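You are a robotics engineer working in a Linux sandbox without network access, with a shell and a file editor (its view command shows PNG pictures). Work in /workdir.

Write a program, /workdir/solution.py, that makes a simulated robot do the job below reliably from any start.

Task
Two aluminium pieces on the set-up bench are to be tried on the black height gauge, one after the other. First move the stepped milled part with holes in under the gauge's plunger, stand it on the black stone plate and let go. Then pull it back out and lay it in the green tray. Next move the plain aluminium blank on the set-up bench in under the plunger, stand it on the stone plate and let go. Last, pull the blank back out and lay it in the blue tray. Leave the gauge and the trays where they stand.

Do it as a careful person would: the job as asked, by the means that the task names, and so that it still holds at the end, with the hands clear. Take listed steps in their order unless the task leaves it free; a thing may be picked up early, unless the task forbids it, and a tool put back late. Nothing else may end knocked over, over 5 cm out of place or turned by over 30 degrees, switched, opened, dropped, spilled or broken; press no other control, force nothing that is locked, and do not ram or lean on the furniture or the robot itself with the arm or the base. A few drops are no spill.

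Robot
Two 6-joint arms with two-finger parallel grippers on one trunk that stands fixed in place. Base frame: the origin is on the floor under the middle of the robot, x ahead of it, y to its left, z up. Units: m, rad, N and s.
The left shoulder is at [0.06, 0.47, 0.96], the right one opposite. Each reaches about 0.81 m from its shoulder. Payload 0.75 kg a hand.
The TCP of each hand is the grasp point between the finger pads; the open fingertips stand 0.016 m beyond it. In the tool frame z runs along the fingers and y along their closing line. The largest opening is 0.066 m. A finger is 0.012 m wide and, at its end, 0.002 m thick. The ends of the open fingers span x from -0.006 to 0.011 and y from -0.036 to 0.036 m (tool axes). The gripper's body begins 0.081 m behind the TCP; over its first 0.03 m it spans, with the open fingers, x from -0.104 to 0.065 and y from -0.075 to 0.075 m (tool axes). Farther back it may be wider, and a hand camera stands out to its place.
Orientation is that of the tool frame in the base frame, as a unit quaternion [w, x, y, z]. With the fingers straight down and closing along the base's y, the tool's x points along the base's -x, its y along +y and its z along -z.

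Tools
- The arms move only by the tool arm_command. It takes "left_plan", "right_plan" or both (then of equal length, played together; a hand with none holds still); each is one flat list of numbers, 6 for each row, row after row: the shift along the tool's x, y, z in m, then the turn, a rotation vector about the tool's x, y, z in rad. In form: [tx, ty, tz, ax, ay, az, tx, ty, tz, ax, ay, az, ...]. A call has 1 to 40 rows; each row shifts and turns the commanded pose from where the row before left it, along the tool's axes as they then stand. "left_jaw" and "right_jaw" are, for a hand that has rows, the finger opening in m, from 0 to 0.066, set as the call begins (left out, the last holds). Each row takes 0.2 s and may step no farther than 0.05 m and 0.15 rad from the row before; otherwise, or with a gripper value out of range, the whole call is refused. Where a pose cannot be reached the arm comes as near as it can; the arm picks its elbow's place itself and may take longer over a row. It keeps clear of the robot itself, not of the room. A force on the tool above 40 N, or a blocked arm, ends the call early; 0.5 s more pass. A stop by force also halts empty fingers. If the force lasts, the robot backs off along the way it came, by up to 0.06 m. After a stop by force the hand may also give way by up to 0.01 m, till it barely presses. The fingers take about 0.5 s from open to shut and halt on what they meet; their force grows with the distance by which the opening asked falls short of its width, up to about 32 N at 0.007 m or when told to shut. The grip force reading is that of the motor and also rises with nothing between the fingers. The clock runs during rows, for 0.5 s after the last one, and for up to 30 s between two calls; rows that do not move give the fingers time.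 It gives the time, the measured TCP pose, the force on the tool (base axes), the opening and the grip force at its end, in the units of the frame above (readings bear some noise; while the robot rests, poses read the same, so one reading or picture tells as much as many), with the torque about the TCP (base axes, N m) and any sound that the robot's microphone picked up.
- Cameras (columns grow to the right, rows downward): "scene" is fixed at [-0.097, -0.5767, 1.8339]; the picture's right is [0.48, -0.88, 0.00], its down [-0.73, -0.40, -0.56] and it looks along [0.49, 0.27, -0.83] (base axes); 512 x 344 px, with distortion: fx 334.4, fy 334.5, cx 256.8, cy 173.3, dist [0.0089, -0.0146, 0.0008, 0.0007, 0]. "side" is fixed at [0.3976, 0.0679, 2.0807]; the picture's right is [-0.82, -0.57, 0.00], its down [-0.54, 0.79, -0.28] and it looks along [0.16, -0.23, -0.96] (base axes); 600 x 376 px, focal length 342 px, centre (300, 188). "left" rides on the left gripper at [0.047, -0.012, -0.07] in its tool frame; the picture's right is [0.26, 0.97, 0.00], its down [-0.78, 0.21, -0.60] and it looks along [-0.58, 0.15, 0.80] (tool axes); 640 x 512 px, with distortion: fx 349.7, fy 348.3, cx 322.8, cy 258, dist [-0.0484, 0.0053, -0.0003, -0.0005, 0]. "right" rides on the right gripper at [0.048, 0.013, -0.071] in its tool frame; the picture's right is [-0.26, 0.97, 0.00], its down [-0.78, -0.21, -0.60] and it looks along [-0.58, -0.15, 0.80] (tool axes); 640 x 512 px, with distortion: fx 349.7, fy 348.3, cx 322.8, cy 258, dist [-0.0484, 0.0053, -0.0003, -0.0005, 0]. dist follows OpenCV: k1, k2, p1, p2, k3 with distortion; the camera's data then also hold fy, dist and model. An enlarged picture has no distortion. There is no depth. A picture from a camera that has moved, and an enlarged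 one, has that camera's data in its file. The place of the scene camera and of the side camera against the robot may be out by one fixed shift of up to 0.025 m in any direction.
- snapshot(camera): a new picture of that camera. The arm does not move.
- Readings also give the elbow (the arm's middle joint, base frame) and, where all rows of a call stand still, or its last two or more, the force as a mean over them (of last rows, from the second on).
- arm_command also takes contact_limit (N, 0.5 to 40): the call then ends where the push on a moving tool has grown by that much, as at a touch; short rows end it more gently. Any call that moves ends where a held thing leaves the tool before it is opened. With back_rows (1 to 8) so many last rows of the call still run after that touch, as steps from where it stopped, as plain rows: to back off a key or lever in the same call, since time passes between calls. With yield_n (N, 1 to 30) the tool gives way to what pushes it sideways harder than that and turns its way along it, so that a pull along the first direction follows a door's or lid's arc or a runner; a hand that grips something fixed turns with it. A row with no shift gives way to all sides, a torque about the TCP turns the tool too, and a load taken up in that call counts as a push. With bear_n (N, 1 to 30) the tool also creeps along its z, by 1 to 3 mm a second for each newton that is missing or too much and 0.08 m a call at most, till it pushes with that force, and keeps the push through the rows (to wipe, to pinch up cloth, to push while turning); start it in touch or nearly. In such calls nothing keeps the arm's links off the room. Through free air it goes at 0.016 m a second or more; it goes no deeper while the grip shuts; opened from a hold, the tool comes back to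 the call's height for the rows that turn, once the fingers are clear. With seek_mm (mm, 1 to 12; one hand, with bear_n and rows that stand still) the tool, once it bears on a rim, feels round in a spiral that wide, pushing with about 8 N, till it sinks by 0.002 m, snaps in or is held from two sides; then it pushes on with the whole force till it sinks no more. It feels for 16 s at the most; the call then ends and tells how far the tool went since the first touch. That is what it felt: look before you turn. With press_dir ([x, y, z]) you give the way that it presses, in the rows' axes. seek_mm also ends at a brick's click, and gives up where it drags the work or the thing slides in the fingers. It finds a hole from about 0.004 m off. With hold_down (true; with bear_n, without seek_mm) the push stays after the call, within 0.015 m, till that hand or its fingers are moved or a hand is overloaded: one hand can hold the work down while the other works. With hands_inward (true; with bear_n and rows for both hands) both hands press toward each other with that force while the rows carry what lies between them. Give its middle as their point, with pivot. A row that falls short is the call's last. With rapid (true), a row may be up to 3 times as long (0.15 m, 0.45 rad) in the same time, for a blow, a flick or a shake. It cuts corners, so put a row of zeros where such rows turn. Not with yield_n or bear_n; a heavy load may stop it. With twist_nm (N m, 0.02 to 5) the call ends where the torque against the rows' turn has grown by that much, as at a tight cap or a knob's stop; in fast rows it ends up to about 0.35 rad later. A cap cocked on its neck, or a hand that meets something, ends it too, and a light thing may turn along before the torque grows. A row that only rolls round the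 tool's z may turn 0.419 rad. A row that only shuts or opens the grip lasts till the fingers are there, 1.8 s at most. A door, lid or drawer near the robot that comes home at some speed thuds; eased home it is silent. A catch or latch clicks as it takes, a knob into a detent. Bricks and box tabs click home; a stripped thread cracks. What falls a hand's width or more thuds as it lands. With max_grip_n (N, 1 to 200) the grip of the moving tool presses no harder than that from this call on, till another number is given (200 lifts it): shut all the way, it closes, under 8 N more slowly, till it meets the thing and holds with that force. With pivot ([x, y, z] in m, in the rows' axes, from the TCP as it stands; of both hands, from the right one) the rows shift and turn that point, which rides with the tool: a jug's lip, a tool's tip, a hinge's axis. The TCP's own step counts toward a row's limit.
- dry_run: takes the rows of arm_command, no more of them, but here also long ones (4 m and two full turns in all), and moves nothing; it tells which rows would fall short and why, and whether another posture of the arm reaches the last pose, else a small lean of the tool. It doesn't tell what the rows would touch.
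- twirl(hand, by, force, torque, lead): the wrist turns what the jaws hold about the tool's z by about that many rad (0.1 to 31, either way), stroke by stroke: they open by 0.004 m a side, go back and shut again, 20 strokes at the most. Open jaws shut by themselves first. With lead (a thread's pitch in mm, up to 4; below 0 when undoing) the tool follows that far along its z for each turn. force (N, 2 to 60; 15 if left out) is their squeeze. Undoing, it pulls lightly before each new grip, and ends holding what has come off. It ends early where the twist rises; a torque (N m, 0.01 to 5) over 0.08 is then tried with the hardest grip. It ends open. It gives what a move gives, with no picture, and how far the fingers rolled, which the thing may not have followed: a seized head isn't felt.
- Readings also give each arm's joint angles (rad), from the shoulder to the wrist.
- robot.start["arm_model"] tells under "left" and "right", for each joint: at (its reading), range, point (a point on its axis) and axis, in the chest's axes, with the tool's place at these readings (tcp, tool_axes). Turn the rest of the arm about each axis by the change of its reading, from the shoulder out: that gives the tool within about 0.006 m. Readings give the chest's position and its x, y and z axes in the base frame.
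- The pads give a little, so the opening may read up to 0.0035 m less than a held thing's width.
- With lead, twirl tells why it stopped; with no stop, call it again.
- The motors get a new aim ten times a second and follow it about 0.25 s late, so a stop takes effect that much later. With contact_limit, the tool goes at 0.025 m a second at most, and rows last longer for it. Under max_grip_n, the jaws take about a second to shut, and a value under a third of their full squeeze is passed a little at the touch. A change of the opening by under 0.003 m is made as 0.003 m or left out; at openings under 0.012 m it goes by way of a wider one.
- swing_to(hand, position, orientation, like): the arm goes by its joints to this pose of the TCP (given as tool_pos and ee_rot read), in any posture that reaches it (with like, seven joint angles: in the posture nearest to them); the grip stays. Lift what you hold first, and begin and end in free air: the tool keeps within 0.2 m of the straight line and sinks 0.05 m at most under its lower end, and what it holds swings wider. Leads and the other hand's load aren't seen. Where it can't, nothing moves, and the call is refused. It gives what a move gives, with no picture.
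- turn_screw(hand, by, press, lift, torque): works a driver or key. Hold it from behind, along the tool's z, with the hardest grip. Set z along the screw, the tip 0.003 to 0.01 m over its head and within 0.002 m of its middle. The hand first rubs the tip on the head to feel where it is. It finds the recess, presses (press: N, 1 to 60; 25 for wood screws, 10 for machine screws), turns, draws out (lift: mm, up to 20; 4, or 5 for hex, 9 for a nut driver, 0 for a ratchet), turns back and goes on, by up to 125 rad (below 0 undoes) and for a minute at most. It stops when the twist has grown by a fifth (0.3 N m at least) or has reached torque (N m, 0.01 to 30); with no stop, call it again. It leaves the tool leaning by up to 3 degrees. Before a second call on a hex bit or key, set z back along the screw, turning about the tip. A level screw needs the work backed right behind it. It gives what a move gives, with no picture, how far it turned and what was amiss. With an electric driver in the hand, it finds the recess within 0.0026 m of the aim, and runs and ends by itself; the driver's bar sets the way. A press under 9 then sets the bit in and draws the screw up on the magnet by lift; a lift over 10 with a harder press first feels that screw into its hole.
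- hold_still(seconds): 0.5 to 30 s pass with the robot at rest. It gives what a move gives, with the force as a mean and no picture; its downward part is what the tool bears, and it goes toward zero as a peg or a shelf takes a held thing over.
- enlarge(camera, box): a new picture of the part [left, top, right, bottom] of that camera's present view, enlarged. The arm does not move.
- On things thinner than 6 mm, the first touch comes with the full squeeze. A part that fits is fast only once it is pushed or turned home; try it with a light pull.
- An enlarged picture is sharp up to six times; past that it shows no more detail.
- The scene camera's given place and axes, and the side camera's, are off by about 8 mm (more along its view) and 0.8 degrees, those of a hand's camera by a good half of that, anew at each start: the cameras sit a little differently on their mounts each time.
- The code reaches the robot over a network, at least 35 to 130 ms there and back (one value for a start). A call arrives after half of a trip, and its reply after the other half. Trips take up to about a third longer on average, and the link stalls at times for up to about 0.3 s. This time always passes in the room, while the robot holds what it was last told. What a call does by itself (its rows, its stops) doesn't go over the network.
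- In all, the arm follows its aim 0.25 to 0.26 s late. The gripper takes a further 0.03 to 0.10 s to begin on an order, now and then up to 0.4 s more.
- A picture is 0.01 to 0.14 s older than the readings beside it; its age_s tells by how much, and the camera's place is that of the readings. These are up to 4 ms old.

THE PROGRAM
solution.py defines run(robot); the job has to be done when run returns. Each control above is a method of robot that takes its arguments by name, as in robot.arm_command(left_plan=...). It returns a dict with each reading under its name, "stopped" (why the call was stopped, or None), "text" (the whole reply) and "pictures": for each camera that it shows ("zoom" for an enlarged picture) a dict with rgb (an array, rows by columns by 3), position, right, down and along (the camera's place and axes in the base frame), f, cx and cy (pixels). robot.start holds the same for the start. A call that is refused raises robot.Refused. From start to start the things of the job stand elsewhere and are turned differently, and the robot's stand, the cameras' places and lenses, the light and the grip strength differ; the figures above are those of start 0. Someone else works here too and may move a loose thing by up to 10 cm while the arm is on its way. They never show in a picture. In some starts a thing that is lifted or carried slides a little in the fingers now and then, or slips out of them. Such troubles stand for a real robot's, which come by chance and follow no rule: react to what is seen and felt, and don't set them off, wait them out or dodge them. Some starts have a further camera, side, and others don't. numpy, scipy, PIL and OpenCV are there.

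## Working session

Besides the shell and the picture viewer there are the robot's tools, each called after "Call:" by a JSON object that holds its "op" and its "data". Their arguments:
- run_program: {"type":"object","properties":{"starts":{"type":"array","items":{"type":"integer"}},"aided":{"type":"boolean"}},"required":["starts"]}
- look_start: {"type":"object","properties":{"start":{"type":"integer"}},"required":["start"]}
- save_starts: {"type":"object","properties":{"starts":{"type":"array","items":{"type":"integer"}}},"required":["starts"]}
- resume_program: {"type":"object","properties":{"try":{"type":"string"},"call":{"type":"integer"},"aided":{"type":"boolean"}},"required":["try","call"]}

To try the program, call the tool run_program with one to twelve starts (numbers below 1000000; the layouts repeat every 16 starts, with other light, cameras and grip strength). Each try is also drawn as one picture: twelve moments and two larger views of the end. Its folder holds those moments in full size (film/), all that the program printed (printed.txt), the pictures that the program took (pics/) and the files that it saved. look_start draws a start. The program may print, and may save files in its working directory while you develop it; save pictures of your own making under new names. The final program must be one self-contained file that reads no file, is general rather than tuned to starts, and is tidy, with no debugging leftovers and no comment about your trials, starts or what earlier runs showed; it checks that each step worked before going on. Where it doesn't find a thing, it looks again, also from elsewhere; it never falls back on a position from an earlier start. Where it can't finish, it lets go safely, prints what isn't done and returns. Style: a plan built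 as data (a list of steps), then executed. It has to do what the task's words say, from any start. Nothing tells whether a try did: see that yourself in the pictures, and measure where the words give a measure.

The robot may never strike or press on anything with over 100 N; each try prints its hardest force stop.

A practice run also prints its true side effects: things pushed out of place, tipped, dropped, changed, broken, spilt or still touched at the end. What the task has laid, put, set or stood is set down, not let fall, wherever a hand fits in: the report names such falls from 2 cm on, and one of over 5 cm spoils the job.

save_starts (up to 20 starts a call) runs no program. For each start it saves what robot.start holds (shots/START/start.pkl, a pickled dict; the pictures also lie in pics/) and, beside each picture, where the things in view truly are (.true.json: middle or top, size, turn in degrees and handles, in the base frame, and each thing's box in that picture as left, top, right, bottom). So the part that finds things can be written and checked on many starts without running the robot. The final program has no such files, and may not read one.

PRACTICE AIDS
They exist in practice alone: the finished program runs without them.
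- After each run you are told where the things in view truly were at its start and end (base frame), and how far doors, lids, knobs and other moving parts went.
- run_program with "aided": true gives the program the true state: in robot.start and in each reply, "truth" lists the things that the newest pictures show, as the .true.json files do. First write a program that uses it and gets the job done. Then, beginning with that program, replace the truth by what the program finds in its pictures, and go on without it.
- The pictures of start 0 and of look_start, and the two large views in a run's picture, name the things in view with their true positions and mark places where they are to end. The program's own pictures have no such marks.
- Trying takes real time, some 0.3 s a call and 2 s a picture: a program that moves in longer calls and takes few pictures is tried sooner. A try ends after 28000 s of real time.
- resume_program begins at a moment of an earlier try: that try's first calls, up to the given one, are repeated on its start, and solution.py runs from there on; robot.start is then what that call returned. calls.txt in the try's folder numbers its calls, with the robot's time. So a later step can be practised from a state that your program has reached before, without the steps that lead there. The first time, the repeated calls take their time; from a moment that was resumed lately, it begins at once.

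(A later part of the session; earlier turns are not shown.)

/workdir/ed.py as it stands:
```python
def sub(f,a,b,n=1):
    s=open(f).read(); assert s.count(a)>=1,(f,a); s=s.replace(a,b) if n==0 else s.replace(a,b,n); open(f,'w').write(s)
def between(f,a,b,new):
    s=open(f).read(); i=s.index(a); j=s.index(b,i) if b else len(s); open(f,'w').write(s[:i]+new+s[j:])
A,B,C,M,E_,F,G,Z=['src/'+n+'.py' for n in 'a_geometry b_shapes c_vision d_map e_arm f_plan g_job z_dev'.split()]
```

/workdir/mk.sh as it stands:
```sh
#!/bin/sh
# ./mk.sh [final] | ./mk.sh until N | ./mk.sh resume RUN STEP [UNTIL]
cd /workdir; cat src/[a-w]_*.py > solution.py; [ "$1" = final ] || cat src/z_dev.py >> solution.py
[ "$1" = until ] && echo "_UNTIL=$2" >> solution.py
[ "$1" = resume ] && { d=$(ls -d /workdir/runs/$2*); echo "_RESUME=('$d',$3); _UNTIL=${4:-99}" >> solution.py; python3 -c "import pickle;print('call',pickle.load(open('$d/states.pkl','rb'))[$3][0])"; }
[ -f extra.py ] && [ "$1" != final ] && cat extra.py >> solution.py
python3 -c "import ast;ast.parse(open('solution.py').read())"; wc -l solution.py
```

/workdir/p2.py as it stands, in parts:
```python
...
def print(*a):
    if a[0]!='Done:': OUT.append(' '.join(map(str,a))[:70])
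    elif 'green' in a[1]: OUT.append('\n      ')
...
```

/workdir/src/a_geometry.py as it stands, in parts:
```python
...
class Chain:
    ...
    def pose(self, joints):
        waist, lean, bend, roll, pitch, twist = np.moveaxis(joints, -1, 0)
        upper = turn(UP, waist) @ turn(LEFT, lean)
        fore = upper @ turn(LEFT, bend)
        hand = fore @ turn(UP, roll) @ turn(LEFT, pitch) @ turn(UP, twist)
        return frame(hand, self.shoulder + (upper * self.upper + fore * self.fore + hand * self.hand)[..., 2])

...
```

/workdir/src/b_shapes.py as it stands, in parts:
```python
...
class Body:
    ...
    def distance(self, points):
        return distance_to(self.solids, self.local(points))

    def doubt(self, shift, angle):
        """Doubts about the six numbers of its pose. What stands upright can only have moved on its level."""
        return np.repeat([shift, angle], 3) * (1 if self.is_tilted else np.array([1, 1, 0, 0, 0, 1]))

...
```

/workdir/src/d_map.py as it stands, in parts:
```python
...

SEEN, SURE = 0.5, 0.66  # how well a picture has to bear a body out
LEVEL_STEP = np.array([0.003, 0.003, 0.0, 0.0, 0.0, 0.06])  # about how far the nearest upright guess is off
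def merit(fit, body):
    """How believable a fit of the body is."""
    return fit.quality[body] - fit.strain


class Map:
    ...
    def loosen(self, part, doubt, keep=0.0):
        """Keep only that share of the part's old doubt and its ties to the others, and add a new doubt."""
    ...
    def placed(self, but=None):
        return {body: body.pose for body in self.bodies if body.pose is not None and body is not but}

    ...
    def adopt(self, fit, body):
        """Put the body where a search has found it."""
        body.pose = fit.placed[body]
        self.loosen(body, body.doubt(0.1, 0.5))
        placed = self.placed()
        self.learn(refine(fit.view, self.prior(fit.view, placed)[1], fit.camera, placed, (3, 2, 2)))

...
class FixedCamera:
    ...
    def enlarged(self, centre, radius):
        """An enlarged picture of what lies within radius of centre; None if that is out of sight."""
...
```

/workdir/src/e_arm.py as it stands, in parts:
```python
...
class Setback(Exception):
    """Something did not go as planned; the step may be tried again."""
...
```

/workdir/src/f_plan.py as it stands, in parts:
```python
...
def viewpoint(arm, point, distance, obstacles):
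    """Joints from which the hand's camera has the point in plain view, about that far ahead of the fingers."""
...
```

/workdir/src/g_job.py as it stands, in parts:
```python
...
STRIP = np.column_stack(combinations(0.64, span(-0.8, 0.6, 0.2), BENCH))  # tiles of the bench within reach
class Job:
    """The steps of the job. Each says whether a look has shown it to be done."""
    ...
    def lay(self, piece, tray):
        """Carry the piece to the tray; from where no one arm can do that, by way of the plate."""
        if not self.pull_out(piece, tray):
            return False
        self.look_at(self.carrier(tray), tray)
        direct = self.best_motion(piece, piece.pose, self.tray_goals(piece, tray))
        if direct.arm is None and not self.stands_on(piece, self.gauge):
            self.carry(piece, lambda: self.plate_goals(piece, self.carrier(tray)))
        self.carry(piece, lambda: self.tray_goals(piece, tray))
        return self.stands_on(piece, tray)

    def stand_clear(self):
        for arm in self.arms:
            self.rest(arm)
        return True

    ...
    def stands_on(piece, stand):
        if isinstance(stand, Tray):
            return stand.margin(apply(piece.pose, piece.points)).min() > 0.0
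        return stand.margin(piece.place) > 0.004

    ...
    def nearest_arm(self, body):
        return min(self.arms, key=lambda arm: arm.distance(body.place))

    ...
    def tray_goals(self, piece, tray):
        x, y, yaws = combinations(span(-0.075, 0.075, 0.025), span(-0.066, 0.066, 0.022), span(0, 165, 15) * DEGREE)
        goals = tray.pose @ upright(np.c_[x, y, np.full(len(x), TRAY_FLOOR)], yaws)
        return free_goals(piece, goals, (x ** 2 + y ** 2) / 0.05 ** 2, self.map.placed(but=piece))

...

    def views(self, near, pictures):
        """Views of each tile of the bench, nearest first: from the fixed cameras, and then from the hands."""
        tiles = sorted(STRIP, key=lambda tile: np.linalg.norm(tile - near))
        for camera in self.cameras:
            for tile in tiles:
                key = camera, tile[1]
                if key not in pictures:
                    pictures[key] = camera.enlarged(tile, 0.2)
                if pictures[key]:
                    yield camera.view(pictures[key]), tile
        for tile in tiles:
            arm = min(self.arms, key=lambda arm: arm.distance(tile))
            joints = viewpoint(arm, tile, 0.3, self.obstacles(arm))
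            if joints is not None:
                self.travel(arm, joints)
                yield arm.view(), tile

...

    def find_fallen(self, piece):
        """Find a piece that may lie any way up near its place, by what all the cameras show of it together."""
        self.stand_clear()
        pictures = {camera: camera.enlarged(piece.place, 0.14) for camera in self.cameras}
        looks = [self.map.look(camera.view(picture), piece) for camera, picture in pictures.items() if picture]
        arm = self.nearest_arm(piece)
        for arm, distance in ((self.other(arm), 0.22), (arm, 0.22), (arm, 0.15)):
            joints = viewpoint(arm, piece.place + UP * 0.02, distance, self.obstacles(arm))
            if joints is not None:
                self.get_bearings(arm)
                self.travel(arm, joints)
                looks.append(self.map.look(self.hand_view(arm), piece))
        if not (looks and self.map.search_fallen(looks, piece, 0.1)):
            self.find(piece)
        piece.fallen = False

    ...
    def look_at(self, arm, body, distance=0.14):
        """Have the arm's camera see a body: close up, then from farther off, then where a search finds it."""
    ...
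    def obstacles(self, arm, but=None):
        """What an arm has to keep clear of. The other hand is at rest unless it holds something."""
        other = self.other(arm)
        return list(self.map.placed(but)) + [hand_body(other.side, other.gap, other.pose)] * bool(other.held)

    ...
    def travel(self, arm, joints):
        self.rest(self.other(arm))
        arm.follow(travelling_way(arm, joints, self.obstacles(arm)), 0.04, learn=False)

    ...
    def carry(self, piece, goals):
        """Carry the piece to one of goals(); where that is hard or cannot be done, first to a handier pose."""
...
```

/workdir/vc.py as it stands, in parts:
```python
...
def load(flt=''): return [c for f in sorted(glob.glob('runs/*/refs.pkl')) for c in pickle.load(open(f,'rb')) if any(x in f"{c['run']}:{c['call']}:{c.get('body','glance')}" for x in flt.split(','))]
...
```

```bash
cd /workdir && python3 - <<'E'
import pickle,numpy as np
st,calls=pickle.load(open('runs/034_start62/calls.pkl','rb'))
last=None
for i,(n,k,r) in enumerate([('s',{},st)]+calls):
    for t in r.get('truth') or []:
        if 'green' in t['name']:
            p=(t.get('top') or t.get('centre'),t.get('yaw'))
            if p!=last: print(i,n,t['name'],p)
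            last=p
E
grep -E "found|green" runs/034_start62/ev.txt | cut -c1-150
```

```text
0 s green parts tray ([0.606, 0.394, 0.854], -175.0)
4 arm_command green parts tray ([0.606, 0.394, 0.861], -175.0)
5 arm_command green parts tray ([0.606, 0.394, 0.854], -175.0)
5 arm_command green parts tray ([0.606, 0.394, 0.861], -175.0)
6 swing_to green parts tray ([0.606, 0.394, 0.854], -175.0)
6 swing_to green parts tray ([0.606, 0.394, 0.861], -175.0)
7 enlarge green parts tray ([0.606, 0.394, 0.854], -175.0)
7 enlarge green parts tray ([0.606, 0.394, 0.861], -175.0)
8 enlarge green parts tray ([0.606, 0.394, 0.854], -175.0)
8 enlarge green parts tray ([0.606, 0.394, 0.861], -175.0)
9 enlarge green parts tray ([0.606, 0.394, 0.854], -175.0)
9 enlarge green parts tray ([0.606, 0.394, 0.861], -175.0)
10 enlarge green parts tray ([0.606, 0.394, 0.854], -175.0)
10 enlarge green parts tray ([0.606, 0.394, 0.861], -175.0)
11 enlarge green parts tray ([0.606, 0.394, 0.854], -175.0)
11 enlarge green parts tray ([0.606, 0.394, 0.861], -175.0)
12 enlarge green parts tray ([0.606, 0.394, 0.854], -175.0)
12 enlarge green parts tray ([0.606, 0.394, 0.861], -175.0)
13 enlarge green parts tray ([0.606, 0.394, 0.854], -175.0)
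13 enlarge green parts tray ([0.606, 0.394, 0.861], -175.0)
14 enlarge green parts tray ([0.606, 0.394, 0.854], -175.0)
14 enlarge green parts tray ([0.606, 0.394, 0.861], -175.0)
15 enlarge green parts tray ([0.606, 0.394, 0.854], -175.0)
15 enlarge green parts tray ([0.606, 0.394, 0.861], -175.0)
16 enlarge green parts tray ([0.606, 0.394, 0.854], -175.0)
16 enlarge green parts tray ([0.606, 0.394, 0.861], -175.0)
17 enlarge green parts tray ([0.606, 0.394, 0.854], -175.0)
17 enlarge green parts tray ([0.606, 0.394, 0.861], -175.0)
18 arm_command green parts tray ([0.606, 0.394, 0.854], -175.0)
18 arm_command green parts tray ([0.606, 0.394, 0.861], -175.0)
19 snapshot green parts tray ([0.606, 0.394, 0.854], -175.0)
19 snapshot green parts tray ([0.606, 0.394, 0.861], -175.0)
20 arm_command green parts tray ([0.606, 0.394, 0.854], -175.0)
20 arm_command green parts tray ([0.606, 0.394, 0.861], -175.0)
21 snapshot green parts tray ([0.606, 0.394, 0.854], -175.0)
21 snapshot green parts tray ([0.606, 0.394, 0.861], -175.0)
22 arm_command green parts tray ([0.606, 0.394, 0.854], -175.0)
22 arm_command green parts tray ([0.606, 0.394, 0.861], -175.0)
23 snapshot green parts tray ([0.606, 0.394, 0.854], -175.0)
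23 snapshot green parts tray ([0.606, 0.394, 0.861], -175.0)
24 arm_command green parts tray ([0.606, 0.394, 0.854], -175.0)
24 arm_command green parts tray ([0.606, 0.394, 0.861], -175.0)
25 arm_command green parts tray ([0.606, 0.394, 0.854], -175.0)
25 arm_command green parts tray ([0.606, 0.394, 0.861], -175.0)
26 arm_command green parts tray ([0.606, 0.394, 0.854], -175.0)
26 arm_command green parts tray ([0.606, 0.394, 0.861], -175.0)
27 arm_command green parts tray ([0.606, 0.394, 0.854], -175.0)
27 arm_command green parts tray ([0.606, 0.394, 0.861], -175.0)
28 snapshot green parts tray ([0.606, 0.394, 0.854], -175.0)
28 snapshot green parts tray ([0.606, 0.394, 0.861], -175.0)
29 arm_command green parts tray ([0.606, 0.394, 0.854], -175.0)
29 arm_command green parts tray ([0.606, 0.394, 0.861], -175.0)
30 arm_command green parts tray ([0.606, 0.394, 0.854], -175.0)
30 arm_command green parts tray ([0.606, 0.394, 0.861], -175.0)
31 arm_command green parts tray ([0.606, 0.394, 0.854], -175.0)
31 arm_command green parts tray ([0.606, 0.394, 0.861], -175.0)
32 arm_command green parts tray ([0.606, 0.394, 0.854], -175.0)
32 arm_command green parts tray ([0.606, 0.394, 0.861], -175.0)
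33 arm_command green parts tray ([0.606, 0.394, 0.854], -175.0)
33 arm_command green parts tray ([0.606, 0.394, 0.861], -175.0)
34 arm_command green parts tray ([0.606, 0.394, 0.854], -175.0)
34 arm_command green parts tray ([0.606, 0.394, 0.861], -175.0)
35 arm_command green parts tray ([0.606, 0.394, 0.854], -175.0)
35 arm_command green parts tray ([0.606, 0.394, 0.861], -175.0)
36 arm_command green parts tray ([0.606, 0.394, 0.854], -175.0)
36 arm_command green parts tray ([0.606, 0.394, 0.861], -175.0)
37 arm_command green parts tray ([0.606, 0.394, 0.854], -175.0)
37 arm_command green parts tray ([0.606, 0.394, 0.861], -175.0)
38 arm_command green parts tray ([0.606, 0.394, 0.854], -175.0)
38 arm_command green parts tray ([0.606, 0.394, 0.861], -175.0)
39 arm_command green parts tray ([0.606, 0.394, 0.854], -175.0)
39 arm_command green parts tray ([0.606, 0.394, 0.861], -175.0)
40 arm_command green parts tray ([0.606, 0.394, 0.854], -175.0)
40 arm_command green parts tray ([0.606, 0.394, 0.861], -175.0)
41 arm_command green parts tray ([0.606, 0.394, 0.854], -175.0)
41 arm_command green parts tray ([0.606, 0.394, 0.861], -175.0)
42 snapshot green parts tray ([0.606, 0.394, 0.854], -175.0)
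42 snapshot green parts tray ([0.606, 0.394, 0.861], -175.0)
43 arm_command green parts tray ([0.606, 0.394, 0.854], -175.0)
43 arm_command green parts tray ([0.606, 0.394, 0.861], -175.0)
44 arm_command green parts tray ([0.606, 0.394, 0.854], -175.0)
44 arm_command green parts tray ([0.606, 0.394, 0.861], -175.0)
45 arm_command green parts tray ([0.606, 0.394, 0.854], -175.0)
45 arm_command green parts tray ([0.606, 0.394, 0.861], -175.0)
46 arm_command green parts tray ([0.606, 0.394, 0.854], -175.0)
46 arm_command green parts tray ([0.606, 0.394, 0.861], -175.0)
47 arm_command green parts tray ([0.606, 0.394, 0.854], -175.0)
47 arm_command green parts tray ([0.606, 0.394, 0.861], -175.0)
48 arm_command green parts tray ([0.606, 0.394, 0.854], -175.0)
48 arm_command green parts tray ([0.606, 0.394, 0.861], -175.0)
49 arm_command green parts tray ([0.606, 0.394, 0.854], -175.0)
49 arm_command green parts tray ([0.606, 0.394, 0.861], -175.0)
50 snapshot green parts tray ([0.606, 0.394, 0.854], -175.0)
50 snapshot green parts tray ([0.606, 0.394, 0.861], -175.0)
51 arm_command green parts tray ([0.606, 0.394, 0.854], -175.0)
51 arm_command green parts tray ([0.606, 0.394, 0.861], -175.0)
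52 arm_command green parts tray ([0.606, 0.394, 0.854], -175.0)
52 arm_command green parts tray ([0.606, 0.394, 0.861], -175.0)
53 snapshot green parts tray ([0.606, 0.394, 0.854], -175.0)
53 snapshot green parts tray ([0.606, 0.394, 0.861], -175.0)
54 arm_command green parts tray ([0.606, 0.394, 0.854], -175.0)
54 arm_command green parts tray ([0.606, 0.394, 0.861], -175.0)
55 snapshot green parts tray ([0.606, 0.394, 0.854], -175.0)
55 snapshot green parts tray ([0.606, 0.394, 0.861], -175.0)
56 arm_command green parts tray ([0.606, 0.394, 0.854], -175.0)
56 arm_command green parts tray ([0.606, 0.394, 0.861], -175.0)
57 snapshot green parts tray ([0.606, 0.394, 0.854], -175.0)
57 snapshot green parts tray ([0.606, 0.394, 0.861], -175.0)
58 arm_command green parts tray ([0.606, 0.394, 0.854], -175.0)
71 arm_command green parts tray ([0.606, 0.394, 0.861], -175.0)
72 arm_command green parts tray ([0.606, 0.394, 0.854], -175.0)
72 arm_command green parts tray ([0.606, 0.394, 0.861], -175.0)
73 arm_command green parts tray ([0.606, 0.394, 0.854], -175.0)
73 arm_command green parts tray ([0.606, 0.394, 0.861], -175.0)
74 snapshot green parts tray ([0.606, 0.394, 0.854], -175.0)
74 snapshot green parts tray ([0.606, 0.394, 0.861], -175.0)
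75 arm_command green parts tray ([0.606, 0.394, 0.854], -175.0)
75 arm_command green parts tray ([0.606, 0.394, 0.861], -175.0)
76 arm_command green parts tray ([0.606, 0.394, 0.854], -175.0)
76 arm_command green parts tray ([0.606, 0.394, 0.861], -175.0)
77 arm_command green parts tray ([0.606, 0.394, 0.854], -175.0)
77 arm_command green parts tray ([0.606, 0.394, 0.861], -175.0)
78 arm_command green parts tray ([0.606, 0.394, 0.854], -175.0)
78 arm_command green parts tray ([0.606, 0.394, 0.861], -175.0)
79 arm_command green parts tray ([0.606, 0.394, 0.854], -175.0)
84 arm_command green parts tray ([0.606, 0.394, 0.861], -175.0)
85 arm_command green parts tray ([0.606, 0.394, 0.854], -175.0)
85 arm_command green parts tray ([0.606, 0.394, 0.861], -175.0)
86 arm_command green parts tray ([0.606, 0.394, 0.854], -175.0)
86 arm_command green parts tray ([0.606, 0.394, 0.861], -175.0)
87 snapshot green parts tray ([0.606, 0.394, 0.854], -175.0)
87 snapshot green parts tray ([0.606, 0.394, 0.861], -175.0)
88 arm_command green parts tray ([0.606, 0.394, 0.854], -175.0)
88 arm_command green parts tray ([0.606, 0.394, 0.861], -175.0)
89 snapshot green parts tray ([0.606, 0.394, 0.854], -175.0)
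89 snapshot green parts tray ([0.606, 0.394, 0.861], -175.0)
90 arm_command green parts tray ([0.606, 0.394, 0.854], -175.0)
90 arm_command green parts tray ([0.606, 0.394, 0.861], -175.0)
91 arm_command green parts tray ([0.606, 0.394, 0.854], -175.0)
91 arm_command green parts tray ([0.606, 0.394, 0.861], -175.0)
92 snapshot green parts tray ([0.606, 0.394, 0.854], -175.0)
92 snapshot green parts tray ([0.606, 0.394, 0.861], -175.0)
93 arm_command green parts tray ([0.606, 0.394, 0.854], -175.0)
93 arm_command green parts tray ([0.606, 0.394, 0.861], -175.0)
94 arm_command green parts tray ([0.606, 0.394, 0.854], -175.0)
94 arm_command green parts tray ([0.606, 0.394, 0.861], -175.0)
95 arm_command green parts tray ([0.606, 0.394, 0.854], -175.0)
95 arm_command green parts tray ([0.606, 0.394, 0.861], -175.0)
96 arm_command green parts tray ([0.606, 0.394, 0.854], -175.0)
96 arm_command green parts tray ([0.606, 0.394, 0.861], -175.0)
97 snapshot green parts tray ([0.606, 0.394, 0.854], -175.0)
97 snapshot green parts tray ([0.606, 0.394, 0.861], -175.0)
98 arm_command green parts tray ([0.606, 0.394, 0.854], -175.0)
98 arm_command green parts tray ([0.606, 0.394, 0.861], -175.0)
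99 arm_command green parts tray ([0.606, 0.394, 0.854], -175.0)
99 arm_command green parts tray ([0.606, 0.394, 0.861], -175.0)
100 arm_command green parts tray ([0.606, 0.394, 0.854], -175.0)
100 arm_command green parts tray ([0.606, 0.394, 0.861], -175.0)
101 arm_command green parts tray ([0.606, 0.394, 0.854], -175.0)
101 arm_command green parts tray ([0.606, 0.394, 0.861], -175.0)
102 arm_command green parts tray ([0.606, 0.394, 0.854], -175.0)
102 arm_command green parts tray ([0.606, 0.394, 0.861], -175.0)
103 arm_command green parts tray ([0.606, 0.394, 0.854], -175.0)
103 arm_command green parts tray ([0.606, 0.394, 0.861], -175.0)
104 arm_command green parts tray ([0.606, 0.394, 0.854], -175.0)
104 arm_command green parts tray ([0.606, 0.394, 0.861], -175.0)
105 arm_command green parts tray ([0.606, 0.394, 0.854], -175.0)
105 arm_command green parts tray ([0.606, 0.394, 0.861], -175.0)
106 snapshot green parts tray ([0.606, 0.394, 0.854], -175.0)
106 snapshot green parts tray ([0.606, 0.394, 0.861], -175.0)
107 arm_command green parts tray ([0.606, 0.394, 0.854], -175.0)
107 arm_command green parts tray ([0.606, 0.394, 0.861], -175.0)
108 arm_command green parts tray ([0.606, 0.394, 0.854], -175.0)
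108 arm_command green parts tray ([0.606, 0.394, 0.861], -175.0)
109 arm_command green parts tray ([0.606, 0.394, 0.854], -175.0)
109 arm_command green parts tray ([0.606, 0.394, 0.861], -175.0)
110 snapshot green parts tray ([0.606, 0.394, 0.854], -175.0)
110 snapshot green parts tray ([0.606, 0.394, 0.861], -175.0)
111 arm_command green parts tray ([0.606, 0.394, 0.854], -175.0)
111 arm_command green parts tray ([0.606, 0.394, 0.861], -175.0)
112 snapshot green parts tray ([0.606, 0.394, 0.854], -175.0)
112 snapshot green parts tray ([0.606, 0.394, 0.861], -175.0)
113 arm_command green parts tray ([0.606, 0.394, 0.854], -175.0)
113 arm_command green parts tray ([0.606, 0.394, 0.861], -175.0)
114 arm_command green parts tray ([0.606, 0.394, 0.854], -175.0)
114 arm_command green parts tray ([0.606, 0.394, 0.861], -175.0)
115 snapshot green parts tray ([0.606, 0.394, 0.854], -175.0)
115 snapshot green parts tray ([0.606, 0.394, 0.861], -175.0)
116 arm_command green parts tray ([0.606, 0.394, 0.854], -175.0)
116 arm_command green parts tray ([0.606, 0.394, 0.861], -175.0)
117 arm_command green parts tray ([0.606, 0.394, 0.854], -175.0)
117 arm_command green parts tray ([0.606, 0.394, 0.861], -175.0)
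118 arm_command green parts tray ([0.606, 0.394, 0.854], -175.0)
118 arm_command green parts tray ([0.606, 0.394, 0.861], -175.0)
119 arm_command green parts tray ([0.606, 0.394, 0.854], -175.0)
119 arm_command green parts tray ([0.606, 0.394, 0.861], -175.0)
120 arm_command green parts tray ([0.606, 0.394, 0.854], -175.0)
120 arm_command green parts tray ([0.606, 0.394, 0.861], -175.0)
121 arm_command green parts tray ([0.606, 0.394, 0.854], -175.0)
121 arm_command green parts tray ([0.606, 0.394, 0.861], -175.0)
122 arm_command green parts tray ([0.606, 0.394, 0.854], -175.0)
122 arm_command green parts tray ([0.606, 0.394, 0.861], -175.0)
123 arm_command green parts tray ([0.606, 0.394, 0.854], -175.0)
123 arm_command green parts tray ([0.606, 0.394, 0.861], -175.0)
124 arm_command green parts tray ([0.606, 0.394, 0.854], -175.0)
124 arm_command green parts tray ([0.606, 0.394, 0.861], -175.0)
125 arm_command green parts tray ([0.606, 0.394, 0.854], -175.0)
125 arm_command green parts tray ([0.606, 0.394, 0.861], -175.0)
126 arm_command green parts tray ([0.606, 0.394, 0.854], -175.0)
126 arm_command green parts tray ([0.606, 0.394, 0.861], -175.0)
127 arm_command green parts tray ([0.606, 0.394, 0.854], -175.0)
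127 arm_command green parts tray ([0.606, 0.394, 0.861], -175.0)
128 arm_command green parts tray ([0.606, 0.394, 0.854], -175.0)
128 arm_command green parts tray ([0.606, 0.394, 0.861], -175.0)
129 arm_command green parts tray ([0.606, 0.394, 0.854], -175.0)
129 arm_command green parts tray ([0.606, 0.394, 0.861], -175.0)
130 arm_command green parts tray ([0.606, 0.394, 0.854], -175.0)
130 arm_command green parts tray ([0.606, 0.394, 0.861], -175.0)
131 arm_command green parts tray ([0.606, 0.394, 0.854], -175.0)
131 arm_command green parts tray ([0.606, 0.394, 0.861], -175.0)
132 arm_command green parts tray ([0.606, 0.394, 0.854], -175.0)
132 arm_command green parts tray ([0.606, 0.394, 0.861], -175.0)
133 arm_command green parts tray ([0.606, 0.394, 0.854], -175.0)
133 arm_command green parts tray ([0.606, 0.394, 0.861], -175.0)
134 arm_command green parts tray ([0.606, 0.394, 0.854], -175.0)
134 arm_command green parts tray ([0.606, 0.394, 0.861], -175.0)
135 snapshot green parts tray ([0.606, 0.394, 0.854], -175.0)
135 snapshot green parts tray ([0.606, 0.394, 0.861], -175.0)
136 arm_command green parts tray ([0.606, 0.394, 0.854], -175.0)
136 arm_command green parts tray ([0.606, 0.394, 0.861], -175.0)
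137 arm_command green parts tray ([0.606, 0.394, 0.854], -175.0)
137 arm_command green parts tray ([0.606, 0.394, 0.861], -175.0)
138 snapshot green parts tray ([0.606, 0.394, 0.854], -175.0)
138 snapshot green parts tray ([0.606, 0.394, 0.861], -175.0)
139 arm_command green parts tray ([0.606, 0.394, 0.854], -175.0)
139 arm_command green parts tray ([0.606, 0.394, 0.861], -175.0)
140 arm_command green parts tray ([0.606, 0.394, 0.854], -175.0)
140 arm_command green parts tray ([0.606, 0.394, 0.861], -175.0)
141 snapshot green parts tray ([0.606, 0.394, 0.854], -175.0)
141 snapshot green parts tray ([0.606, 0.394, 0.861], -175.0)
142 arm_command green parts tray ([0.606, 0.394, 0.854], -175.0)
142 arm_command green parts tray ([0.606, 0.394, 0.861], -175.0)
143 arm_command green parts tray ([0.606, 0.394, 0.854], -175.0)
143 arm_command green parts tray ([0.606, 0.394, 0.861], -175.0)
144 arm_command green parts tray ([0.606, 0.394, 0.854], -175.0)
144 arm_command green parts tray ([0.606, 0.394, 0.861], -175.0)
145 arm_command green parts tray ([0.606, 0.394, 0.854], -175.0)
145 arm_command green parts tray ([0.606, 0.394, 0.861], -175.0)
146 arm_command green parts tray ([0.606, 0.394, 0.854], -175.0)
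146 arm_command green parts tray ([0.606, 0.394, 0.861], -175.0)
147 arm_command green parts tray ([0.606, 0.394, 0.854], -175.0)
147 arm_command green parts tray ([0.606, 0.394, 0.861], -175.0)
148 arm_command green parts tray ([0.606, 0.394, 0.854], -175.0)
148 arm_command green parts tray ([0.606, 0.394, 0.861], -175.0)
149 arm_command green parts tray ([0.606, 0.394, 0.854], -175.0)
149 arm_command green parts tray ([0.606, 0.394, 0.861], -175.0)
150 arm_command green parts tray ([0.606, 0.394, 0.854], -175.0)
150 arm_command green parts tray ([0.606, 0.394, 0.861], -175.0)
151 arm_command green parts tray ([0.606, 0.394, 0.854], -175.0)
151 arm_command green parts tray ([0.606, 0.394, 0.861], -175.0)
152 arm_command green parts tray ([0.606, 0.394, 0.854], -175.0)
152 arm_command green parts tray ([0.606, 0.394, 0.861], -175.0)
153 arm_command green parts tray ([0.606, 0.394, 0.854], -175.0)
153 arm_command green parts tray ([0.606, 0.394, 0.861], -175.0)
154 arm_command green parts tray ([0.606, 0.394, 0.854], -175.0)
154 arm_command green parts tray ([0.606, 0.394, 0.861], -175.0)
155 arm_command green parts tray ([0.606, 0.394, 0.854], -175.0)
155 arm_command green parts tray ([0.606, 0.394, 0.861], -175.0)
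156 snapshot green parts tray ([0.606, 0.394, 0.854], -175.0)
156 snapshot green parts tray ([0.606, 0.394, 0.861], -175.0)
157 arm_command green parts tray ([0.606, 0.394, 0.854], -175.0)
157 arm_command green parts tray ([0.606, 0.394, 0.861], -175.0)
158 arm_command green parts tray ([0.606, 0.394, 0.854], -175.0)
158 arm_command green parts tray ([0.606, 0.394, 0.861], -175.0)
159 arm_command green parts tray ([0.606, 0.394, 0.854], -175.0)
159 arm_command green parts tray ([0.606, 0.394, 0.861], -175.0)
160 arm_command green parts tray ([0.606, 0.394, 0.854], -175.0)
160 arm_command green parts tray ([0.606, 0.394, 0.861], -175.0)
161 arm_command green parts tray ([0.606, 0.394, 0.854], -175.0)
161 arm_command green parts tray ([0.606, 0.394, 0.861], -175.0)
162 arm_command green parts tray ([0.606, 0.394, 0.854], -175.0)
162 arm_command green parts tray ([0.606, 0.394, 0.861], -175.0)
163 arm_command green parts tray ([0.606, 0.394, 0.854], -175.0)
163 arm_command green parts tray ([0.606, 0.394, 0.861], -175.0)
164 snapshot green parts tray ([0.606, 0.394, 0.854], -175.0)
164 snapshot green parts tray ([0.606, 0.394, 0.861], -175.0)
165 arm_command green parts tray ([0.606, 0.394, 0.854], -175.0)
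165 arm_command green parts tray ([0.606, 0.394, 0.861], -175.0)
166 arm_command green parts tray ([0.606, 0.394, 0.854], -175.0)
166 arm_command green parts tray ([0.606, 0.394, 0.861], -175.0)
167 arm_command green parts tray ([0.606, 0.394, 0.854], -175.0)
167 arm_command green parts tray ([0.606, 0.394, 0.861], -175.0)
168 snapshot green parts tray ([0.606, 0.394, 0.854], -175.0)
168 snapshot green parts tray ([0.606, 0.394, 0.861], -175.0)
169 arm_command green parts tray ([0.606, 0.394, 0.854], -175.0)
186 arm_command green parts tray ([0.606, 0.394, 0.861], -175.0)
187 snapshot green parts tray ([0.606, 0.394, 0.854], -175.0)
187 snapshot green parts tray ([0.606, 0.394, 0.861], -175.0)
188 arm_command green parts tray ([0.606, 0.394, 0.854], -175.0)
188 arm_command green parts tray ([0.606, 0.394, 0.861], -175.0)
189 arm_command green parts tray ([0.606, 0.394, 0.854], -175.0)
189 arm_command green parts tray ([0.606, 0.394, 0.861], -175.0)
190 arm_command green parts tray ([0.606, 0.394, 0.854], -175.0)
190 arm_command green parts tray ([0.606, 0.394, 0.861], -175.0)
191 arm_command green parts tray ([0.606, 0.394, 0.854], -175.0)
191 arm_command green parts tray ([0.606, 0.394, 0.861], -175.0)
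192 snapshot green parts tray ([0.606, 0.394, 0.854], -175.0)
192 snapshot green parts tray ([0.606, 0.394, 0.861], -175.0)
193 arm_command green parts tray ([0.606, 0.394, 0.854], -175.0)
193 arm_command green parts tray ([0.606, 0.394, 0.861], -175.0)
194 arm_command green parts tray ([0.606, 0.394, 0.854], -175.0)
194 arm_command green parts tray ([0.606, 0.394, 0.861], -175.0)
195 arm_command green parts tray ([0.606, 0.394, 0.854], -175.0)
195 arm_command green parts tray ([0.606, 0.394, 0.861], -175.0)
196 arm_command green parts tray ([0.606, 0.394, 0.854], -175.0)
196 arm_command green parts tray ([0.606, 0.394, 0.861], -175.0)
197 arm_command green parts tray ([0.606, 0.394, 0.854], -175.0)
202 arm_command green parts tray ([0.606, 0.394, 0.861], -175.0)
203 arm_command green parts tray ([0.606, 0.394, 0.854], -175.0)
203 arm_command green parts tray ([0.606, 0.394, 0.861], -175.0)
204 arm_command green parts tray ([0.606, 0.394, 0.854], -175.0)
204 arm_command green parts tray ([0.606, 0.394, 0.861], -175.0)
205 snapshot green parts tray ([0.606, 0.394, 0.854], -175.0)
205 snapshot green parts tray ([0.606, 0.394, 0.861], -175.0)
206 arm_command green parts tray ([0.606, 0.394, 0.854], -175.0)
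206 arm_command green parts tray ([0.606, 0.394, 0.861], -175.0)
207 snapshot green parts tray ([0.606, 0.394, 0.854], -175.0)
207 snapshot green parts tray ([0.606, 0.394, 0.861], -175.0)
208 arm_command green parts tray ([0.606, 0.394, 0.854], -175.0)
208 arm_command green parts tray ([0.606, 0.394, 0.861], -175.0)
209 arm_command green parts tray ([0.606, 0.394, 0.854], -175.0)
209 arm_command green parts tray ([0.606, 0.394, 0.861], -175.0)
210 snapshot green parts tray ([0.606, 0.394, 0.854], -175.0)
210 snapshot green parts tray ([0.606, 0.394, 0.861], -175.0)
211 arm_command green parts tray ([0.606, 0.394, 0.854], -175.0)
211 arm_command green parts tray ([0.606, 0.394, 0.861], -175.0)
212 arm_command green parts tray ([0.606, 0.394, 0.854], -175.0)
212 arm_command green parts tray ([0.606, 0.394, 0.861], -175.0)
213 arm_command green parts tray ([0.606, 0.394, 0.854], -175.0)
213 arm_command green parts tray ([0.606, 0.394, 0.861], -175.0)
214 arm_command green parts tray ([0.606, 0.394, 0.854], -175.0)
214 arm_command green parts tray ([0.606, 0.394, 0.861], -175.0)
215 arm_command green parts tray ([0.606, 0.394, 0.854], -175.0)
215 arm_command green parts tray ([0.606, 0.394, 0.861], -175.0)
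216 arm_command green parts tray ([0.606, 0.394, 0.854], -175.0)
216 arm_command green parts tray ([0.606, 0.394, 0.861], -175.0)
217 arm_command green parts tray ([0.606, 0.394, 0.854], -175.0)
217 arm_command green parts tray ([0.606, 0.394, 0.861], -175.0)
218 arm_command green parts tray ([0.606, 0.394, 0.854], -175.0)
218 arm_command green parts tray ([0.606, 0.394, 0.861], -175.0)
219 snapshot green parts tray ([0.606, 0.394, 0.854], -175.0)
219 snapshot green parts tray ([0.606, 0.394, 0.861], -175.0)
220 arm_command green parts tray ([0.606, 0.394, 0.854], -175.0)
220 arm_command green parts tray ([0.606, 0.394, 0.861], -175.0)
221 arm_command green parts tray ([0.606, 0.394, 0.854], -175.0)
221 arm_command green parts tray ([0.606, 0.394, 0.861], -175.0)
222 arm_command green parts tray ([0.606, 0.394, 0.854], -175.0)
222 arm_command green parts tray ([0.606, 0.394, 0.861], -175.0)
223 arm_command green parts tray ([0.606, 0.394, 0.854], -175.0)
223 arm_command green parts tray ([0.606, 0.394, 0.861], -175.0)
224 arm_command green parts tray ([0.606, 0.394, 0.854], -175.0)
224 arm_command green parts tray ([0.606, 0.394, 0.861], -175.0)
225 arm_command green parts tray ([0.606, 0.394, 0.854], -175.0)
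225 arm_command green parts tray ([0.606, 0.394, 0.861], -175.0)
226 arm_command green parts tray ([0.606, 0.394, 0.854], -175.0)
226 arm_command green parts tray ([0.606, 0.394, 0.861], -175.0)
227 arm_command green parts tray ([0.606, 0.394, 0.854], -175.0)
227 arm_command green parts tray ([0.606, 0.394, 0.861], -175.0)
228 arm_command green parts tray ([0.606, 0.394, 0.854], -175.0)
228 arm_command green parts tray ([0.606, 0.394, 0.861], -175.0)
229 arm_command green parts tray ([0.606, 0.394, 0.854], -175.0)
229 arm_command green parts tray ([0.606, 0.394, 0.861], -175.0)
230 snapshot green parts tray ([0.606, 0.394, 0.854], -175.0)
230 snapshot green parts tray ([0.606, 0.394, 0.861], -175.0)
231 arm_command green parts tray ([0.606, 0.394, 0.854], -175.0)
231 arm_command green parts tray ([0.606, 0.394, 0.861], -175.0)
232 snapshot green parts tray ([0.606, 0.394, 0.854], -175.0)
232 snapshot green parts tray ([0.606, 0.394, 0.861], -175.0)
233 arm_command green parts tray ([0.606, 0.394, 0.854], -175.0)
233 arm_command green parts tray ([0.606, 0.394, 0.861], -175.0)
234 snapshot green parts tray ([0.606, 0.394, 0.854], -175.0)
234 snapshot green parts tray ([0.606, 0.394, 0.861], -175.0)
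235 arm_command green parts tray ([0.606, 0.394, 0.854], -175.0)
235 arm_command green parts tray ([0.606, 0.394, 0.861], -175.0)
236 arm_command green parts tray ([0.606, 0.394, 0.854], -175.0)
236 arm_command green parts tray ([0.606, 0.394, 0.861], -175.0)
237 arm_command green parts tray ([0.606, 0.394, 0.854], -175.0)
237 arm_command green parts tray ([0.606, 0.394, 0.861], -175.0)
238 snapshot green parts tray ([0.606, 0.394, 0.854], -175.0)
238 snapshot green parts tray ([0.606, 0.394, 0.861], -175.0)
239 arm_command green parts tray ([0.606, 0.394, 0.854], -175.0)
239 arm_command green parts tray ([0.606, 0.394, 0.861], -175.0)
240 arm_command green parts tray ([0.606, 0.394, 0.854], -175.0)
240 arm_command green parts tray ([0.606, 0.394, 0.861], -175.0)
241 arm_command green parts tray ([0.606, 0.394, 0.854], -175.0)
241 arm_command green parts tray ([0.606, 0.394, 0.861], -175.0)
242 arm_command green parts tray ([0.606, 0.394, 0.854], -175.0)
242 arm_command green parts tray ([0.606, 0.394, 0.861], -175.0)
243 arm_command green parts tray ([0.606, 0.394, 0.854], -175.0)
243 arm_command green parts tray ([0.606, 0.394, 0.861], -175.0)
244 arm_command green parts tray ([0.606, 0.394, 0.854], -175.0)
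244 arm_command green parts tray ([0.606, 0.394, 0.861], -175.0)
245 arm_command green parts tray ([0.606, 0.394, 0.854], -175.0)
245 arm_command green parts tray ([0.606, 0.394, 0.861], -175.0)
246 arm_command green parts tray ([0.606, 0.394, 0.854], -175.0)
246 arm_command green parts tray ([0.606, 0.394, 0.861], -175.0)
247 arm_command green parts tray ([0.606, 0.394, 0.854], -175.0)
247 arm_command green parts tray ([0.606, 0.394, 0.861], -175.0)
248 arm_command green parts tray ([0.606, 0.394, 0.854], -175.0)
248 arm_command green parts tray ([0.606, 0.394, 0.861], -175.0)
249 arm_command green parts tray ([0.606, 0.394, 0.854], -175.0)
249 arm_command green parts tray ([0.606, 0.394, 0.861], -175.0)
250 arm_command green parts tray ([0.606, 0.394, 0.854], -175.0)
250 arm_command green parts tray ([0.606, 0.394, 0.861], -175.0)
251 arm_command green parts tray ([0.606, 0.394, 0.854], -175.0)
251 arm_command green parts tray ([0.606, 0.394, 0.861], -175.0)
252 arm_command green parts tray ([0.606, 0.394, 0.854], -175.0)
252 arm_command green parts tray ([0.606, 0.394, 0.861], -175.0)
253 arm_command green parts tray ([0.606, 0.394, 0.854], -175.0)
253 arm_command green parts tray ([0.606, 0.394, 0.861], -175.0)
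254 arm_command green parts tray ([0.606, 0.394, 0.854], -175.0)
254 arm_command green parts tray ([0.606, 0.394, 0.861], -175.0)
255 snapshot green parts tray ([0.606, 0.394, 0.854], -175.0)
255 snapshot green parts tray ([0.606, 0.394, 0.861], -175.0)
256 arm_command green parts tray ([0.606, 0.394, 0.854], -175.0)
256 arm_command green parts tray ([0.606, 0.394, 0.861], -175.0)
[7] found blue tray q0.72 scene  
[16] found gauge q0.82 side est 0,0;-0 
[16] found green tray q0.77 scene est -5,353;-84 
[16] found milled part q0.76 side est -11,-279;90 true -10,-275;-90 z0.854 tilt0
[17] found blank q0.92 side est -11,-499;5 true -10,-494;5 z0.850 tilt0
[110]   see l green  q0.93 jump -35,98,1   
[135] Done: lay the milled part in the green tray
```

```bash
cd /workdir
python3 - <<'E'
from ed import *
between(G,'    def views(self, near, pictures):','    def find_fallen(','''    def fixed_views(self, tiles, pictures):
        """Enlarged views of the tiles from the fixed cameras; pictures keeps those that have been taken."""
        for camera in self.cameras:
            for tile in tiles:
                key = camera, tile[1]
                if key not in pictures:
                    pictures[key] = camera.enlarged(tile, 0.2)
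                if pictures[key]:
                    yield camera.view(pictures[key]), tile

    def hand_views(self, tiles):
        """Views of the tiles, each from the hand that is nearer to it."""
        for tile in tiles:
            arm = min(self.arms, key=lambda arm: arm.distance(tile))
            joints = viewpoint(arm, tile, 0.3, self.obstacles(arm))
            if joints is not None:
                self.travel(arm, joints)
                yield arm.view(), tile

    def find(self, body, pictures=None):
        """Search the whole bench for a body, with the fixed cameras and, where they leave doubt, with the hands."""
        def tiles():
            guesses = [best.placed[body]] if best else [body.pose, *self.map.placed().values()]
            near = next((pose[:3, 3] for pose in guesses if pose is not None), STRIP.mean(0))
            return sorted(STRIP, key=lambda tile: np.linalg.norm(tile - near))

        def search(views, radius, enough):
            nonlocal best, score
            for view, tile in views:
                fit = self.map.search(view, body, tile, radius)
                if fit and merit(fit, body) > score:
                    best, score = fit, merit(fit, body)
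                if score > enough:
                    return

        self.stand_clear()
        self.map.misses[body] += [] if body.pose is None else [body.place]
        best, score = None, SEEN + 0.04
        search(self.fixed_views(tiles(), {} if pictures is None else pictures), 0.14, CERTAIN)
        if score < SURE:
            search(self.hand_views(tiles()), 0.16, SURE)
        if best is None:
            raise Setback(f"the {body.name} is not to be found")
        self.map.adopt(best, body)
        if isinstance(body, Piece):
            self.map.loosen(body, body.doubt(0.015, 0.1))

''')
sub(M,'SEEN, SURE = 0.5, 0.66  #','SEEN, SURE, CERTAIN = 0.5, 0.66, 0.77  #')
sub(G,'''        self.carry(piece, lambda: self.tray_goals(piece, tray))
        return self.stands_on(piece, tray)''','''        self.carry(piece, lambda: self.tray_goals(piece, tray))
        self.look_at(self.nearest_arm(tray), tray)
        return self.stands_on(piece, tray)''')
E
cat > blind.py <<'E'
_ji0=Job.__init__
def _ji(s,robot):
    _ji0(s,robot); s.cameras=s.cameras[:1]
Job.__init__=_ji
E
cp blind.py extra.py; ./mk.sh
```

```text
1922 solution.py
```

```bash
cd /workdir && sed -i 's/self.look_at(self.nearest_arm(tray), tray)/self.look_at(self.carrier(tray), tray)/' src/g_job.py && ./mk.sh
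```

```text
1922 solution.py
```

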